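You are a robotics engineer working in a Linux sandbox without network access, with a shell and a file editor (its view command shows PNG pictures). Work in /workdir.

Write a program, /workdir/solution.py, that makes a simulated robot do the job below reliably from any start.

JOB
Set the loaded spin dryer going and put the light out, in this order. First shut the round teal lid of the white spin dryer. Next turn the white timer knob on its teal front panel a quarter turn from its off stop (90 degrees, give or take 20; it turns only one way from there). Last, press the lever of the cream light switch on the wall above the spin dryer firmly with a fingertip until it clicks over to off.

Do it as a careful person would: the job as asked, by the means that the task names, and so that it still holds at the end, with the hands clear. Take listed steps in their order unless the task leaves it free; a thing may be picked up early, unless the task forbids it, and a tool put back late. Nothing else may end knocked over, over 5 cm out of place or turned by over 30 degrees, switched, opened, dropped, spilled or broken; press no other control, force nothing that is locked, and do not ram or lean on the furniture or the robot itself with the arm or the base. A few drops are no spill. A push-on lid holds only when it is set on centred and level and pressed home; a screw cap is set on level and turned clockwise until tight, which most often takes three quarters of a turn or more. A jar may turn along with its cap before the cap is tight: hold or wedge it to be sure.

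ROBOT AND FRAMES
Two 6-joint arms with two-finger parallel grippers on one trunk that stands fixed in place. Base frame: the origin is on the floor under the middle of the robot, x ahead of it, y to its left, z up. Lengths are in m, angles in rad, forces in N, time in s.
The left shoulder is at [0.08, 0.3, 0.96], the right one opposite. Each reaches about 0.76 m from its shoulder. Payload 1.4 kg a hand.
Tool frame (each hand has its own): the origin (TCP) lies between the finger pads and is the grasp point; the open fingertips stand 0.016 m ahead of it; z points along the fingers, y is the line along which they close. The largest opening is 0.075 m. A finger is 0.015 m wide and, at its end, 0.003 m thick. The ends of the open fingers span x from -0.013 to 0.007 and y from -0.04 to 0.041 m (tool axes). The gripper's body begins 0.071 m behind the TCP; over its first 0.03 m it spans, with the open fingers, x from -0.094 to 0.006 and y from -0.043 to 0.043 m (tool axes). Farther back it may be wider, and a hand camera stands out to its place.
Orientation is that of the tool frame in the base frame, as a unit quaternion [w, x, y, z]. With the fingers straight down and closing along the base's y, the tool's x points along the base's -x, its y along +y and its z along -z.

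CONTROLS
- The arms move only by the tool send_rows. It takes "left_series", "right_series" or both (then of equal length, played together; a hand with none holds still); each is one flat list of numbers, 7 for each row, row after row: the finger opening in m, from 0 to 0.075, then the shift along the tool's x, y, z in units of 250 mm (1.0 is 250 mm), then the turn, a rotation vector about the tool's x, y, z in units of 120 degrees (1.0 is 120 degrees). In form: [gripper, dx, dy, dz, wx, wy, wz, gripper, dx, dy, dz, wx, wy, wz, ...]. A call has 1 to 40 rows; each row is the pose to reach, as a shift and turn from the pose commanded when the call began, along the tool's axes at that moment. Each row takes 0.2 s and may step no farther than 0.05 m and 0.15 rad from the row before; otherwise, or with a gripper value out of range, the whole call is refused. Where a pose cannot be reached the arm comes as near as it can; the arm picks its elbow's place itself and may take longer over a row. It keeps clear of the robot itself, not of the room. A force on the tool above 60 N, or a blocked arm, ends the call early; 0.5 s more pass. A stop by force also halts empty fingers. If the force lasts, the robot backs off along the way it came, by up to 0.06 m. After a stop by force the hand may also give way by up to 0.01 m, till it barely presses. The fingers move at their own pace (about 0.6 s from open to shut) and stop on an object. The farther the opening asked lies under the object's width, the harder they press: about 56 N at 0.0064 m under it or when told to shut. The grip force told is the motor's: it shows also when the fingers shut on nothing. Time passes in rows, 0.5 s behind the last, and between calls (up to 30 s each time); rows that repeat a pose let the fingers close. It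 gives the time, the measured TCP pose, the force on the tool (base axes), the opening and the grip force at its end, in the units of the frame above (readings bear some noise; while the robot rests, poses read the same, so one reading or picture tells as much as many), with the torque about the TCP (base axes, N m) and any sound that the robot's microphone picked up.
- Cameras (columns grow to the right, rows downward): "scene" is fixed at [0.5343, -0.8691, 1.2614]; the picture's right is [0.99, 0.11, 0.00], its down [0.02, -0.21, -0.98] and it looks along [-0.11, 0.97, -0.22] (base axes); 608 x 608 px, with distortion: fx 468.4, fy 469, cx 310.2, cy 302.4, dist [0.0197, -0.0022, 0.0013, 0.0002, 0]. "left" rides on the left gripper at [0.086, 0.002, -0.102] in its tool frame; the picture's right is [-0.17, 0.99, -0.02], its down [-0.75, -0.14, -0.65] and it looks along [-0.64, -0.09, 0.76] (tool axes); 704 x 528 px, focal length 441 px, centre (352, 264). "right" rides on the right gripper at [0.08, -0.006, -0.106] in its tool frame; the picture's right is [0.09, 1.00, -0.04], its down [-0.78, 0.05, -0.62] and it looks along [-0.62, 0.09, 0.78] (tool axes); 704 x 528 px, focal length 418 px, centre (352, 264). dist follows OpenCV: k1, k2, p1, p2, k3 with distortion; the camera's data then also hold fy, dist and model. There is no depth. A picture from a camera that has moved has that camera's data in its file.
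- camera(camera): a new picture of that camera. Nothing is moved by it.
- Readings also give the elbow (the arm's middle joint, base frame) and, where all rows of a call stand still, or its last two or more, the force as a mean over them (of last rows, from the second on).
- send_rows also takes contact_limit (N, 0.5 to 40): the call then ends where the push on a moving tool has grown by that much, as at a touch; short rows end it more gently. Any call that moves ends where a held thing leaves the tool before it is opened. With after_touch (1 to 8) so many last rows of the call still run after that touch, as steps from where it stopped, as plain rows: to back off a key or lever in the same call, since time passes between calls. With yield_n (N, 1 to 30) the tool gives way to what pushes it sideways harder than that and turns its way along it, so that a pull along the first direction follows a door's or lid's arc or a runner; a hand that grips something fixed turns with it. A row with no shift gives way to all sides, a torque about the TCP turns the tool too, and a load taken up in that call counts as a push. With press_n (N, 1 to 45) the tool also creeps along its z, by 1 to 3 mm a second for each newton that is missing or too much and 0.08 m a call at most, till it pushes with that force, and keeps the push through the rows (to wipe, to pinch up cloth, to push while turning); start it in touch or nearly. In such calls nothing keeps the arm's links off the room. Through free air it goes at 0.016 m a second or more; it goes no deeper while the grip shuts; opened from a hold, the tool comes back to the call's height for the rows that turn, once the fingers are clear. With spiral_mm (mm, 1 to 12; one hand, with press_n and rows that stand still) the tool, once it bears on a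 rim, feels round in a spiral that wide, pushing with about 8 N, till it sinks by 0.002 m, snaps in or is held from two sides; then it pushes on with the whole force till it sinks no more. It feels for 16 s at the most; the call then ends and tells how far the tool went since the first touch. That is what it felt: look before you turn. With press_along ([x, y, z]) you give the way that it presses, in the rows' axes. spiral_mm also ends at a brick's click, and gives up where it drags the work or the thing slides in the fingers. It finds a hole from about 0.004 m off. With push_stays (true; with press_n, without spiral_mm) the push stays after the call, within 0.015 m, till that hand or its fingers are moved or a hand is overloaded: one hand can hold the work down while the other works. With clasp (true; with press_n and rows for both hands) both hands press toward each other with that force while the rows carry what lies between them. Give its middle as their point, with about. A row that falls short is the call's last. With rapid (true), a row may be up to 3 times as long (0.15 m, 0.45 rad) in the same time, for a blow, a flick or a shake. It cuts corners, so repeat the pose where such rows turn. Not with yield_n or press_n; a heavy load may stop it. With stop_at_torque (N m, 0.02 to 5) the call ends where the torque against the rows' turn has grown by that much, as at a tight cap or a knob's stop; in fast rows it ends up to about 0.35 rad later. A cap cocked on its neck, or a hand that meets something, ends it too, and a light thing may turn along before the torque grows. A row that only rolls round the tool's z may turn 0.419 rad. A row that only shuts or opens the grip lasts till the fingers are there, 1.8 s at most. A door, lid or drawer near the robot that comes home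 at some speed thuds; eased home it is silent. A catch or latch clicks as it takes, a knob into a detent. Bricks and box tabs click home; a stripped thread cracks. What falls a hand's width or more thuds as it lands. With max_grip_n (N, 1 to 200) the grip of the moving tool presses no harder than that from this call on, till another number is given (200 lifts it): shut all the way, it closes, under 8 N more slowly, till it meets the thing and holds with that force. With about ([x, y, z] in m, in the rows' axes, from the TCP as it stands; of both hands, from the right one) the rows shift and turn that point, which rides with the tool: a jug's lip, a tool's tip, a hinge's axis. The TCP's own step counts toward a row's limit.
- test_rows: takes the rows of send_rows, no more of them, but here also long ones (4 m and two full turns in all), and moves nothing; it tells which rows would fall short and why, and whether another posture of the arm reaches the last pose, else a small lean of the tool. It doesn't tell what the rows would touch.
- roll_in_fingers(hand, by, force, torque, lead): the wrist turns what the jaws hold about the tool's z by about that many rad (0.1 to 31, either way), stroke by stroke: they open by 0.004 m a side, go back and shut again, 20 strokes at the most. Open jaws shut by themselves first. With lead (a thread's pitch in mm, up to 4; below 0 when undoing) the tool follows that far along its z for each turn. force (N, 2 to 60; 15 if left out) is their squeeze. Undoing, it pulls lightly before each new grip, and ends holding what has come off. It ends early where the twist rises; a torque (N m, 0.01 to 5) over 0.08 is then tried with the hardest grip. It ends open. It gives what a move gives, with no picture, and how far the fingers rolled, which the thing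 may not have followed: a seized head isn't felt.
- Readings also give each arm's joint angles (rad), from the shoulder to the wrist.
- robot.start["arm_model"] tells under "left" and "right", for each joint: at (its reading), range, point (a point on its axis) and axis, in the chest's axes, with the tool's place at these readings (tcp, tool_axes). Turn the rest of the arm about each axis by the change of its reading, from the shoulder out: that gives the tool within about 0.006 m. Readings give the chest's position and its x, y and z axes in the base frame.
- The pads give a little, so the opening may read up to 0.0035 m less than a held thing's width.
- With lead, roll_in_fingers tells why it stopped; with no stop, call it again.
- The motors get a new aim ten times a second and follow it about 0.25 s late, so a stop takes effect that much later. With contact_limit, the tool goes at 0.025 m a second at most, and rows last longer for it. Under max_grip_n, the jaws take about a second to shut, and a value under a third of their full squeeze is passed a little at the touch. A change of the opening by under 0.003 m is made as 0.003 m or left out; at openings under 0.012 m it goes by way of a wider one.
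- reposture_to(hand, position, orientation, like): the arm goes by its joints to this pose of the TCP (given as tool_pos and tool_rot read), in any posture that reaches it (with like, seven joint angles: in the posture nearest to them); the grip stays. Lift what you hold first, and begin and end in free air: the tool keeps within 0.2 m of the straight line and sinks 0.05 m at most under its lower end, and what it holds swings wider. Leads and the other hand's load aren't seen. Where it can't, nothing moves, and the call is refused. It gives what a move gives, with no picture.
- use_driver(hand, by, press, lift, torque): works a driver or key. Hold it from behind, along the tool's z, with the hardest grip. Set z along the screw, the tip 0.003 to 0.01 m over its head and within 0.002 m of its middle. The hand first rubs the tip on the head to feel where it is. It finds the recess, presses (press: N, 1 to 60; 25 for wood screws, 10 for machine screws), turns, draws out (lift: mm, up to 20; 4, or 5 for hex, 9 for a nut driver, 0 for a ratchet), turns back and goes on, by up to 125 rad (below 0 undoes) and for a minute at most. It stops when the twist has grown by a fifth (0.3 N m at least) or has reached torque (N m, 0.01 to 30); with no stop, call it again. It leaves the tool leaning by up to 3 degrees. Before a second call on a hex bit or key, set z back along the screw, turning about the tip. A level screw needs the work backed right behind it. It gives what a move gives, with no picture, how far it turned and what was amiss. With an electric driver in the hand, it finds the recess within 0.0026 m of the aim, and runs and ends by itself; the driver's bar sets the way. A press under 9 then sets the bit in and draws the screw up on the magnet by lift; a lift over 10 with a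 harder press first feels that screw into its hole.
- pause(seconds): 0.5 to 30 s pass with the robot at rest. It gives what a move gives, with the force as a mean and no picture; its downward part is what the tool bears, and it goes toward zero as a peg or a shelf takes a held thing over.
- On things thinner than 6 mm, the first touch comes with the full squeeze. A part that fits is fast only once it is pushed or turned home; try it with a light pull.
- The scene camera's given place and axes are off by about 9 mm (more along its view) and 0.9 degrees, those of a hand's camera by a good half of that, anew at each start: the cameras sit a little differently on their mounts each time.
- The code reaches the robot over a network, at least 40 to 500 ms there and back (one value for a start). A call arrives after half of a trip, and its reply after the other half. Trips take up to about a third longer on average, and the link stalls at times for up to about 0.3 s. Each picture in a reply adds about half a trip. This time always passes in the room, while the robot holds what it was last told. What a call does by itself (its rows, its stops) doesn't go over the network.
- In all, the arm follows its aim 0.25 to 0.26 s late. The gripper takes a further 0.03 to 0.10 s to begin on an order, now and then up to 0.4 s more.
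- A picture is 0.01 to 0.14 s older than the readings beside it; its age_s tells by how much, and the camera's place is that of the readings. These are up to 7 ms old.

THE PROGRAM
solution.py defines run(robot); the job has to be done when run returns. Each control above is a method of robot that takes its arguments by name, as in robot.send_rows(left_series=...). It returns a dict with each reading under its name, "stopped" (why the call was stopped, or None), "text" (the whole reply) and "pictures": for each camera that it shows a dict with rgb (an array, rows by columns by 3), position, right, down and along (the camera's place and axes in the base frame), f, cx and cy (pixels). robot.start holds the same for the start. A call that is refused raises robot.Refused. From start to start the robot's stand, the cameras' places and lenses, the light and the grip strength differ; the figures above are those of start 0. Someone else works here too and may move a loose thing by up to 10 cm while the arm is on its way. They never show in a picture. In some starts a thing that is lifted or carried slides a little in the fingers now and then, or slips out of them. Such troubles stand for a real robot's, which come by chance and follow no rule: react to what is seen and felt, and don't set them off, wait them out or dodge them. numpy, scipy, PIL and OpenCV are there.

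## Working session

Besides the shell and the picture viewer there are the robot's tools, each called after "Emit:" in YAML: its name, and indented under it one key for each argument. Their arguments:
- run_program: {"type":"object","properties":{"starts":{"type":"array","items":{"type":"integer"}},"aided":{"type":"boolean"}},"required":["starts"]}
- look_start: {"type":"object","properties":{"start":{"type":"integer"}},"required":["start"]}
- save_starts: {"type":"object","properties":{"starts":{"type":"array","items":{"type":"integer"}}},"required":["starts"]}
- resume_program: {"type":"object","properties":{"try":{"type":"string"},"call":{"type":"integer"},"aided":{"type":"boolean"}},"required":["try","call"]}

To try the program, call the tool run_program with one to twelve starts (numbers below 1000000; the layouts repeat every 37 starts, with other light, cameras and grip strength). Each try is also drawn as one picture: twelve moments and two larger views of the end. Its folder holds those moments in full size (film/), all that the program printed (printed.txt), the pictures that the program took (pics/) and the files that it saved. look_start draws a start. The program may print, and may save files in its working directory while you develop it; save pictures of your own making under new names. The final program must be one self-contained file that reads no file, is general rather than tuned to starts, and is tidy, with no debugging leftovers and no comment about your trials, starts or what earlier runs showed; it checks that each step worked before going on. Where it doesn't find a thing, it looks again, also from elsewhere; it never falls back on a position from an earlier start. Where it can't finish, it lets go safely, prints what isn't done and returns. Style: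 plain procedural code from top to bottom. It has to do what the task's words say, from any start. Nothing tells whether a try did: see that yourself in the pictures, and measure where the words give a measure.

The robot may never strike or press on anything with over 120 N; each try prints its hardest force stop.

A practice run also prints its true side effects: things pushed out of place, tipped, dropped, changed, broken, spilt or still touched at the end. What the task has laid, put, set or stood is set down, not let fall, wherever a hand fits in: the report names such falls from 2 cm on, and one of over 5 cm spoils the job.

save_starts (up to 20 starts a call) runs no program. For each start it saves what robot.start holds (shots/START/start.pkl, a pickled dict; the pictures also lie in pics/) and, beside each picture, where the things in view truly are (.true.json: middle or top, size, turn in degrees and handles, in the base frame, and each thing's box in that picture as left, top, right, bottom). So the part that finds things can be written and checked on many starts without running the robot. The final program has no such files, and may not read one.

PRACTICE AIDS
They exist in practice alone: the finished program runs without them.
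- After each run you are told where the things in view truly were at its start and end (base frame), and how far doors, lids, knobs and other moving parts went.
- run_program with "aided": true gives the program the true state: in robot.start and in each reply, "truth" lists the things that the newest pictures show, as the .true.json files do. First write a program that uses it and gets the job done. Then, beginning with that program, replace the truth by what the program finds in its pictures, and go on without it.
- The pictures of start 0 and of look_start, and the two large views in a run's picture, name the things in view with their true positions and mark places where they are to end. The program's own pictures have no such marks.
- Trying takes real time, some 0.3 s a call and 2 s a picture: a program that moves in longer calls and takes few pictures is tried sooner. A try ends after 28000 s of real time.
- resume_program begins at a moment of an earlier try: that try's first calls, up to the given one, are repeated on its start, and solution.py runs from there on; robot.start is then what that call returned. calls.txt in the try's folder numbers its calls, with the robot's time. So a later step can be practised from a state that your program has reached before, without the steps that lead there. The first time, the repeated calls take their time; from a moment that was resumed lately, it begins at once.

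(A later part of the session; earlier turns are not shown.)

View /workdir/runs/016_start8146/film.png

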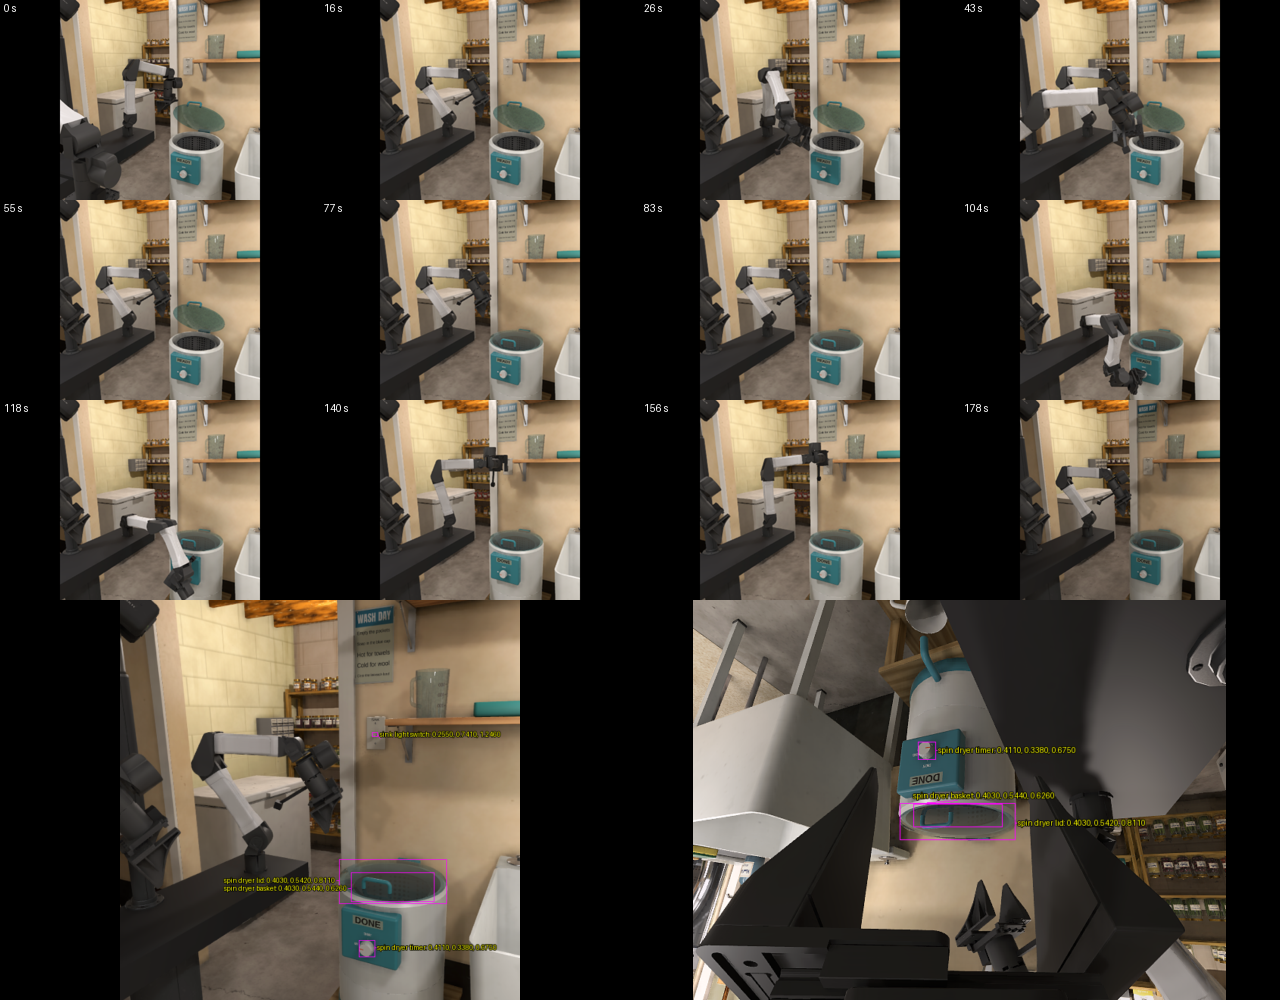

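View /workdir/runs/016_start3033/film.png

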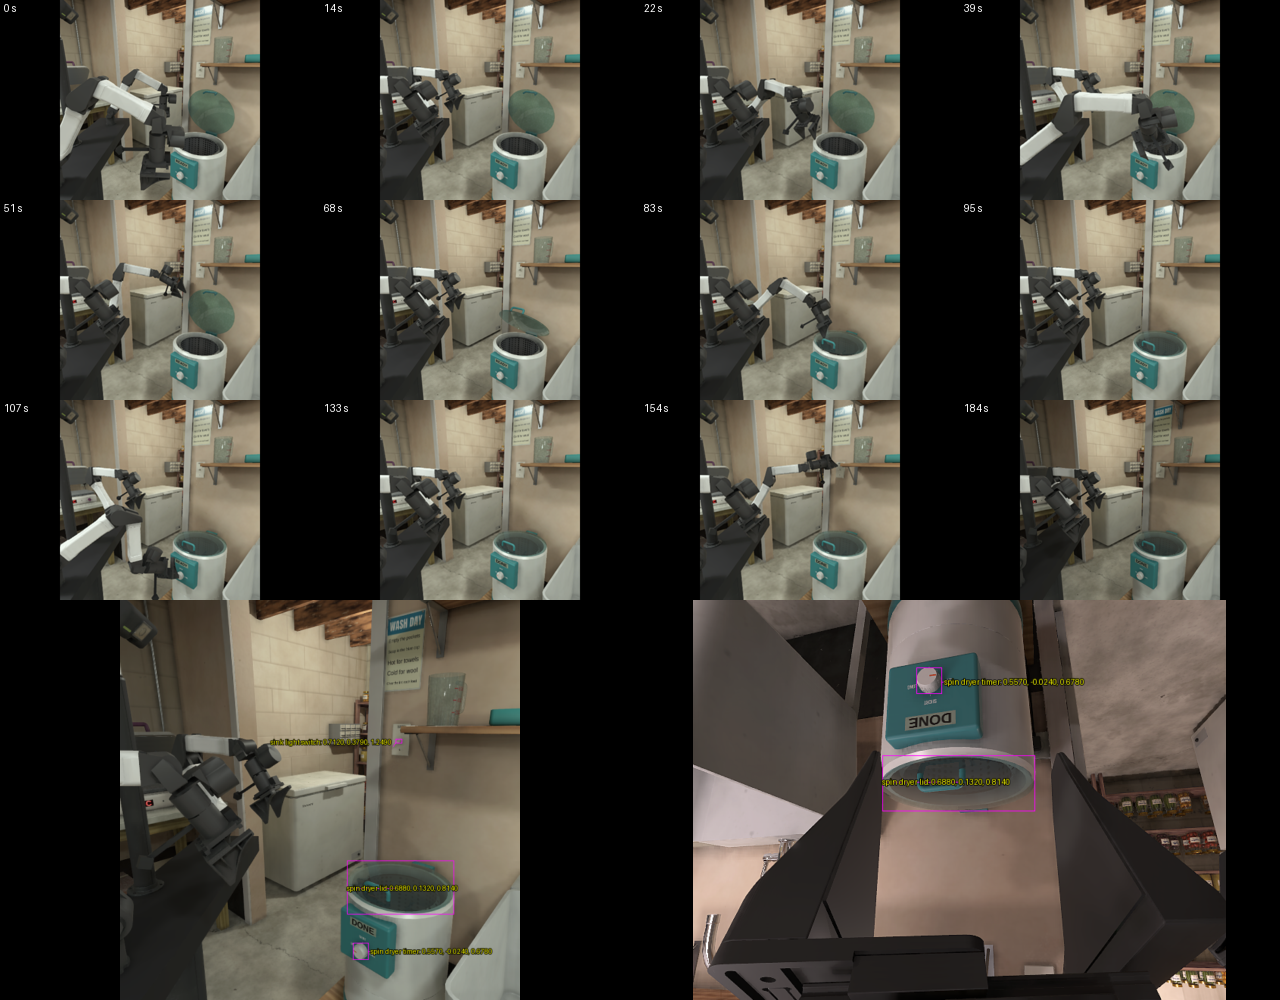

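Emit:
run_program:
  starts: [40015,51230,66603,70010,88881,123456,234567,345678,456789,567890,678901,999999]

```text
start 40015: the program ran to its end; ended at 174 s after 88 calls; force stops 0; side effects: none; picture: runs/017_start40015/film.png
truly, at the start (base frame, m): spin dryer lid middle [0.702, 0.116, 0.992], turned to 88.0 degrees (shut 0.0, open 88.0); spin dryer timer middle [0.441, -0.127, 0.681], turned to 0.0 degrees (shut 0.0, open 180.0); sink light switch middle [0.644, 0.254, 1.259], turned to 36.0 degrees (shut 0.0, open 36.0); spin dryer plug middle [0.622, 0.287, 0.626], turned -47.0 degrees; spin dryer basket middle [0.591, 0.013, 0.632], turned to 0.0 degrees (shut 0.0, open 360.0)
truly, at the end (base frame, m): spin dryer lid middle [0.59, 0.012, 0.817], turned to -0.0 degrees (shut 0.0, open 88.0); spin dryer timer middle [0.441, -0.127, 0.681], turned to 3.9 degrees (shut 0.0, open 180.0); sink light switch middle [0.644, 0.254, 1.252], turned to -0.0 degrees (shut 0.0, open 36.0)
truly, parts that move: spin dryer lid turns from 0 (shut) to 88 (open) degrees: 88 at the start, -0 to 88 on the way, -0 at the end; spin dryer timer turns from 0 (shut) to 180 (open) degrees: 0 at the start, 0 to 93.5 on the way, 3.9 at the end; sink light switch turns from 0 (shut) to 36 (open) degrees: 36 at the start, -0 to 36 on the way, -0 at the end; spin dryer basket turns from 0 (shut) to 360 (open) degrees: 0 at the start, 0 to 8277.8 on the way, 8277.8 at the end
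Done: the lid is shut, the timer was given a quarter turn and the light is off.

start 51230: the program ran to its end; ended at 177 s after 87 calls; force stops 0; side effects: none; picture: runs/017_start51230/film.png
truly, at the start (base frame, m): spin dryer lid middle [0.758, 0.211, 0.984], turned to 84.2 degrees (shut 0.0, open 88.0); spin dryer timer middle [0.522, -0.043, 0.674], turned to 0.0 degrees (shut 0.0, open 180.0); spin dryer plug middle [0.673, 0.384, 0.619], turned -43.0 degrees; spin dryer basket middle [0.663, 0.108, 0.625], turned to 0.0 degrees (shut 0.0, open 360.0)
truly, at the end (base frame, m): spin dryer lid middle [0.661, 0.107, 0.81], turned to -0.0 degrees (shut 0.0, open 88.0); spin dryer timer middle [0.522, -0.043, 0.674], turned to 3.9 degrees (shut 0.0, open 180.0); sink light switch middle [0.698, 0.352, 1.245], turned to -0.0 degrees (shut 0.0, open 36.0)
truly, parts that move: spin dryer lid turns from 0 (shut) to 88 (open) degrees: 84.2 at the start, -0 to 84.2 on the way, -0 at the end; spin dryer timer turns from 0 (shut) to 180 (open) degrees: 0 at the start, 0 to 90.9 on the way, 3.9 at the end; spin dryer basket turns from 0 (shut) to 360 (open) degrees: 0 at the start, 0 to 7347.2 on the way, 7347.2 at the end; sink light switch turns from 0 (shut) to 36 (open) degrees: 36 at the start, -0 to 36 on the way, -0 at the end
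Done: the lid is shut, the timer was given a quarter turn and the light is off.

start 66603: the program ran to its end; ended at 152 s after 87 calls; force stops 0; side effects: none; picture: runs/017_start66603/film.png
truly, at the start (base frame, m): spin dryer lid middle [0.701, 0.161, 0.984], turned to 74.5 degrees (shut 0.0, open 88.0); spin dryer timer middle [0.485, -0.073, 0.68], turned to 0.0 degrees (shut 0.0, open 180.0); sink light switch middle [0.659, 0.323, 1.259], turned to 36.0 degrees (shut 0.0, open 36.0); spin dryer plug middle [0.635, 0.354, 0.625], turned -43.0 degrees; spin dryer basket middle [0.625, 0.079, 0.632], turned to 0.0 degrees (shut 0.0, open 360.0)
truly, at the end (base frame, m): spin dryer lid middle [0.624, 0.077, 0.817], turned to -0.0 degrees (shut 0.0, open 88.0); spin dryer timer middle [0.485, -0.073, 0.68], turned to 3.9 degrees (shut 0.0, open 180.0); sink light switch middle [0.659, 0.323, 1.252], turned to -0.0 degrees (shut 0.0, open 36.0)
truly, parts that move: spin dryer lid turns from 0 (shut) to 88 (open) degrees: 74.5 at the start, -0 to 74.5 on the way, -0 at the end; spin dryer timer turns from 0 (shut) to 180 (open) degrees: 0 at the start, 0 to 90.5 on the way, 3.9 at the end; sink light switch turns from 0 (shut) to 36 (open) degrees: 36 at the start, -0 to 36 on the way, -0 at the end; spin dryer basket turns from 0 (shut) to 360 (open) degrees: 0 at the start, 0 to 6555.2 on the way, 6555.2 at the end
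Done: the lid is shut, the timer was given a quarter turn and the light is off.

start 70010: the program ran to its end; ended at 151 s after 80 calls; force stops 0; side effects: none; picture: runs/017_start70010/film.png
truly, at the start (base frame, m): spin dryer lid middle [0.401, 0.586, 0.932], turned to 45.3 degrees (shut 0.0, open 88.0); spin dryer timer middle [0.411, 0.338, 0.675], turned to 0.0 degrees (shut 0.0, open 180.0); sink light switch middle [0.255, 0.741, 1.253], turned to 36.0 degrees (shut 0.0, open 36.0); spin dryer plug middle [0.214, 0.746, 0.62], turned 2.0 degrees; spin dryer basket middle [0.403, 0.544, 0.626], turned to 0.0 degrees (shut 0.0, open 360.0)
truly, at the end (base frame, m): spin dryer lid middle [0.403, 0.542, 0.811], turned to -0.0 degrees (shut 0.0, open 88.0); spin dryer timer middle [0.411, 0.338, 0.675], turned to 3.9 degrees (shut 0.0, open 180.0); sink light switch middle [0.255, 0.741, 1.246], turned to -0.0 degrees (shut 0.0, open 36.0); spin dryer basket middle [0.403, 0.544, 0.626], turned to 12325.8 degrees (shut 0.0, open 360.0)
truly, parts that move: spin dryer lid turns from 0 (shut) to 88 (open) degrees: 45.3 at the start, -0 to 45.3 on the way, -0 at the end; spin dryer timer turns from 0 (shut) to 180 (open) degrees: 0 at the start, 0 to 92.4 on the way, 3.9 at the end; sink light switch turns from 0 (shut) to 36 (open) degrees: 36 at the start, -0 to 36 on the way, -0 at the end; spin dryer basket turns from 0 (shut) to 360 (open) degrees: 0 at the start, 0 to 12325.8 on the way, 12325.8 at the end
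Done: the lid is shut, the timer was given a quarter turn and the light is off.

start 88881: the program ran to its end; ended at 158 s after 85 calls; force stops 0; side effects: none; picture: runs/017_start88881/film.png
truly, at the start (base frame, m): spin dryer lid middle [0.672, 0.131, 0.951], turned to 51.5 degrees (shut 0.0, open 88.0); spin dryer timer middle [0.49, -0.056, 0.681], turned to 0.0 degrees (shut 0.0, open 180.0); sink light switch middle [0.674, 0.335, 1.259], turned to 36.0 degrees (shut 0.0, open 36.0); spin dryer plug middle [0.65, 0.367, 0.626], turned -44.0 degrees; spin dryer basket middle [0.634, 0.092, 0.633], turned to 0.0 degrees (shut 0.0, open 360.0)
truly, at the end (base frame, m): spin dryer lid middle [0.632, 0.09, 0.818], turned to -0.0 degrees (shut 0.0, open 88.0); spin dryer timer middle [0.49, -0.056, 0.681], turned to 3.9 degrees (shut 0.0, open 180.0); sink light switch middle [0.674, 0.335, 1.253], turned to -0.0 degrees (shut 0.0, open 36.0)
truly, parts that move: spin dryer lid turns from 0 (shut) to 88 (open) degrees: 51.5 at the start, -0 to 51.5 on the way, -0 at the end; spin dryer timer turns from 0 (shut) to 180 (open) degrees: 0 at the start, 0 to 90 on the way, 3.9 at the end; sink light switch turns from 0 (shut) to 36 (open) degrees: 36 at the start, 0 to 36 on the way, -0 at the end; spin dryer basket turns from 0 (shut) to 360 (open) degrees: 0 at the start, 0 to 6212 on the way, 6212 at the end
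Done: the lid is shut, the timer was given a quarter turn and the light is off.

start 123456: the program ran to its end; ended at 161 s after 88 calls; force stops 0; side effects: none; picture: runs/017_start123456/film.png
truly, at the start (base frame, m): spin dryer lid middle [0.772, 0.179, 0.984], turned to 86.1 degrees (shut 0.0, open 88.0); spin dryer timer middle [0.528, -0.073, 0.673], turned to 0.0 degrees (shut 0.0, open 180.0); sink light switch middle [0.711, 0.318, 1.252], turned to 36.0 degrees (shut 0.0, open 36.0); spin dryer plug middle [0.687, 0.35, 0.618], turned -44.0 degrees; spin dryer basket middle [0.671, 0.075, 0.625], turned to 0.0 degrees (shut 0.0, open 360.0)
truly, at the end (base frame, m): spin dryer lid middle [0.67, 0.073, 0.81], turned to -0.0 degrees (shut 0.0, open 88.0); spin dryer timer middle [0.528, -0.073, 0.673], turned to 3.9 degrees (shut 0.0, open 180.0); sink light switch middle [0.711, 0.318, 1.245], turned to -0.0 degrees (shut 0.0, open 36.0)
truly, parts that move: spin dryer lid turns from 0 (shut) to 88 (open) degrees: 86.1 at the start, -0 to 86.1 on the way, -0 at the end; spin dryer timer turns from 0 (shut) to 180 (open) degrees: 0 at the start, 0 to 88.4 on the way, 3.9 at the end; sink light switch turns from 0 (shut) to 36 (open) degrees: 36 at the start, -0 to 36 on the way, -0 at the end; spin dryer basket turns from 0 (shut) to 360 (open) degrees: 0 at the start, 0 to 6713.6 on the way, 6713.6 at the end
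Done: the lid is shut, the timer was given a quarter turn and the light is off.

start 234567: the program ran to its end; ended at 167 s after 87 calls; force stops 0; side effects: none; picture: runs/017_start234567/film.png
truly, at the start (base frame, m): spin dryer lid middle [0.772, 0.179, 0.984], turned to 86.1 degrees (shut 0.0, open 88.0); spin dryer timer middle [0.528, -0.073, 0.673], turned to 0.0 degrees (shut 0.0, open 180.0); sink light switch middle [0.711, 0.318, 1.252], turned to 36.0 degrees (shut 0.0, open 36.0); spin dryer plug middle [0.687, 0.35, 0.618], turned -44.0 degrees; spin dryer basket middle [0.671, 0.075, 0.625], turned to 0.0 degrees (shut 0.0, open 360.0)
truly, at the end (base frame, m): spin dryer lid middle [0.67, 0.073, 0.81], turned to -0.0 degrees (shut 0.0, open 88.0); spin dryer timer middle [0.528, -0.073, 0.673], turned to 4.0 degrees (shut 0.0, open 180.0); sink light switch middle [0.711, 0.318, 1.245], turned to -0.0 degrees (shut 0.0, open 36.0)
truly, parts that move: spin dryer lid turns from 0 (shut) to 88 (open) degrees: 86.1 at the start, -0 to 86.1 on the way, -0 at the end; spin dryer timer turns from 0 (shut) to 180 (open) degrees: 0 at the start, 0 to 91.3 on the way, 4 at the end; sink light switch turns from 0 (shut) to 36 (open) degrees: 36 at the start, -0 to 36 on the way, -0 at the end; spin dryer basket turns from 0 (shut) to 360 (open) degrees: 0 at the start, 0 to 7037 on the way, 7037 at the end
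Done: the lid is shut, the timer was given a quarter turn and the light is off.

start 345678: the program ran to its end; ended at 167 s after 88 calls; force stops 0; side effects: none; picture: runs/017_start345678/film.png
truly, at the start (base frame, m): spin dryer lid middle [0.772, 0.179, 0.984], turned to 86.1 degrees (shut 0.0, open 88.0); spin dryer timer middle [0.528, -0.073, 0.673], turned to 0.0 degrees (shut 0.0, open 180.0); spin dryer plug middle [0.687, 0.35, 0.618], turned -44.0 degrees; spin dryer basket middle [0.671, 0.075, 0.625], turned to 0.0 degrees (shut 0.0, open 360.0)
truly, at the end (base frame, m): spin dryer lid middle [0.67, 0.073, 0.81], turned to -0.0 degrees (shut 0.0, open 88.0); spin dryer timer middle [0.528, -0.073, 0.673], turned to 4.0 degrees (shut 0.0, open 180.0); sink light switch middle [0.711, 0.318, 1.245], turned to -0.0 degrees (shut 0.0, open 36.0)
truly, parts that move: spin dryer lid turns from 0 (shut) to 88 (open) degrees: 86.1 at the start, -0 to 86.1 on the way, -0 at the end; spin dryer timer turns from 0 (shut) to 180 (open) degrees: 0 at the start, 0 to 90.2 on the way, 4 at the end; spin dryer basket turns from 0 (shut) to 360 (open) degrees: 0 at the start, 0 to 6852.2 on the way, 6852.2 at the end; sink light switch turns from 0 (shut) to 36 (open) degrees: 36 at the start, -0 to 36 on the way, -0 at the end
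Done: the lid is shut, the timer was given a quarter turn and the light is off.

start 456789: the program ran to its end; ended at 168 s after 88 calls; force stops 0; side effects: none; picture: runs/017_start456789/film.png
truly, at the start (base frame, m): spin dryer lid middle [0.772, 0.179, 0.984], turned to 86.1 degrees (shut 0.0, open 88.0); spin dryer timer middle [0.528, -0.073, 0.673], turned to 0.0 degrees (shut 0.0, open 180.0); sink light switch middle [0.711, 0.318, 1.252], turned to 36.0 degrees (shut 0.0, open 36.0); spin dryer plug middle [0.687, 0.35, 0.618], turned -44.0 degrees; spin dryer basket middle [0.671, 0.075, 0.625], turned to 0.0 degrees (shut 0.0, open 360.0)
truly, at the end (base frame, m): spin dryer lid middle [0.67, 0.073, 0.81], turned to -0.0 degrees (shut 0.0, open 88.0); spin dryer timer middle [0.528, -0.073, 0.673], turned to 3.9 degrees (shut 0.0, open 180.0); sink light switch middle [0.711, 0.318, 1.245], turned to -0.0 degrees (shut 0.0, open 36.0)
truly, parts that move: spin dryer lid turns from 0 (shut) to 88 (open) degrees: 86.1 at the start, -0 to 86.1 on the way, -0 at the end; spin dryer timer turns from 0 (shut) to 180 (open) degrees: 0 at the start, 0 to 90.9 on the way, 3.9 at the end; sink light switch turns from 0 (shut) to 36 (open) degrees: 36 at the start, -0 to 36 on the way, -0 at the end; spin dryer basket turns from 0 (shut) to 360 (open) degrees: 0 at the start, 0 to 7010.6 on the way, 7010.6 at the end
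Done: the lid is shut, the timer was given a quarter turn and the light is off.

start 567890: the program ran to its end; ended at 206 s after 95 calls; force stops 0; side effects: none; picture: runs/017_start567890/film.png
truly, at the start (base frame, m): spin dryer lid middle [0.704, 0.092, 0.955], turned to 55.3 degrees (shut 0.0, open 88.0); spin dryer timer middle [0.497, -0.08, 0.678], turned to 0.0 degrees (shut 0.0, open 180.0); sink light switch middle [0.722, 0.289, 1.257], turned to 36.0 degrees (shut 0.0, open 36.0); spin dryer plug middle [0.701, 0.324, 0.623], turned -50.0 degrees; spin dryer basket middle [0.655, 0.052, 0.63], turned to 0.0 degrees (shut 0.0, open 360.0)
truly, at the end (base frame, m): spin dryer lid middle [0.654, 0.051, 0.815], turned to -0.0 degrees (shut 0.0, open 88.0); spin dryer timer middle [0.497, -0.08, 0.678], turned to 3.9 degrees (shut 0.0, open 180.0); sink light switch middle [0.722, 0.289, 1.25], turned to -0.0 degrees (shut 0.0, open 36.0)
truly, parts that move: spin dryer lid turns from 0 (shut) to 88 (open) degrees: 55.3 at the start, -0 to 55.3 on the way, -0 at the end; spin dryer timer turns from 0 (shut) to 180 (open) degrees: 0 at the start, 0 to 91.7 on the way, 3.9 at the end; sink light switch turns from 0 (shut) to 36 (open) degrees: 36 at the start, -0 to 36 on the way, -0 at the end; spin dryer basket turns from 0 (shut) to 360 (open) degrees: 0 at the start, 0 to 7208.6 on the way, 7208.6 at the end
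Done: the lid is shut, the timer was given a quarter turn and the light is off.

start 678901: the program ran to its end; ended at 179 s after 88 calls; force stops 0; side effects: none; picture: runs/017_start678901/film.png
truly, at the start (base frame, m): spin dryer lid middle [0.742, 0.116, 0.977], turned to 79.5 degrees (shut 0.0, open 88.0); spin dryer timer middle [0.487, -0.098, 0.67], turned to 0.0 degrees (shut 0.0, open 180.0); sink light switch middle [0.711, 0.272, 1.248], turned to 36.0 degrees (shut 0.0, open 36.0); spin dryer plug middle [0.69, 0.307, 0.614], turned -50.0 degrees; spin dryer basket middle [0.645, 0.035, 0.621], turned to 0.0 degrees (shut 0.0, open 360.0)
truly, at the end (base frame, m): spin dryer lid middle [0.644, 0.033, 0.806], turned to -0.0 degrees (shut 0.0, open 88.0); spin dryer timer middle [0.487, -0.098, 0.67], turned to 3.8 degrees (shut 0.0, open 180.0); sink light switch middle [0.711, 0.272, 1.241], turned to -0.0 degrees (shut 0.0, open 36.0)
truly, parts that move: spin dryer lid turns from 0 (shut) to 88 (open) degrees: 79.5 at the start, -0 to 79.5 on the way, -0 at the end; spin dryer timer turns from 0 (shut) to 180 (open) degrees: 0 at the start, 0 to 93.3 on the way, 3.8 at the end; sink light switch turns from 0 (shut) to 36 (open) degrees: 36 at the start, -0 to 36 on the way, -0 at the end; spin dryer basket turns from 0 (shut) to 360 (open) degrees: 0 at the start, 0 to 7835.6 on the way, 7835.6 at the end
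Done: the lid is shut, the timer was given a quarter turn and the light is off.

start 999999: the program ran to its end; ended at 158 s after 89 calls; force stops 0; side effects: none; picture: runs/017_start999999/film.png
truly, at the start (base frame, m): spin dryer lid middle [0.728, 0.126, 0.97], turned to 68.3 degrees (shut 0.0, open 88.0); spin dryer timer middle [0.517, -0.089, 0.673], turned to 0.0 degrees (shut 0.0, open 180.0); sink light switch middle [0.704, 0.301, 1.251], turned to 36.0 degrees (shut 0.0, open 36.0); spin dryer plug middle [0.68, 0.333, 0.618], turned -45.0 degrees; spin dryer basket middle [0.661, 0.058, 0.624], turned to 0.0 degrees (shut 0.0, open 360.0)
truly, at the end (base frame, m): spin dryer lid middle [0.66, 0.057, 0.809], turned to -0.0 degrees (shut 0.0, open 88.0); spin dryer timer middle [0.517, -0.089, 0.673], turned to 3.8 degrees (shut 0.0, open 180.0); sink light switch middle [0.704, 0.301, 1.244], turned to -0.0 degrees (shut 0.0, open 36.0)
truly, parts that move: spin dryer lid turns from 0 (shut) to 88 (open) degrees: 68.3 at the start, -0 to 68.3 on the way, -0 at the end; spin dryer timer turns from 0 (shut) to 180 (open) degrees: 0 at the start, 0 to 92.9 on the way, 3.8 at the end; sink light switch turns from 0 (shut) to 36 (open) degrees: 36 at the start, -0 to 36 on the way, -0 at the end; spin dryer basket turns from 0 (shut) to 360 (open) degrees: 0 at the start, 0 to 6502.4 on the way, 6502.4 at the end
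Done: the lid is shut, the timer was given a quarter turn and the light is off.
```

```bash
cd /workdir; md5sum solution.py runs/016_start1004/solution.py runs/017_start999999/solution.py; cat runs/01[67]_*/printed.txt | sort | uniq -c
```

```text
44b0b93cac8e14446f5996c66ffbddc9  solution.py
44b0b93cac8e14446f5996c66ffbddc9  runs/016_start1004/solution.py
44b0b93cac8e14446f5996c66ffbddc9  runs/017_start999999/solution.py
     24 Done: the lid is shut, the timer was given a quarter turn and the light is off.
```

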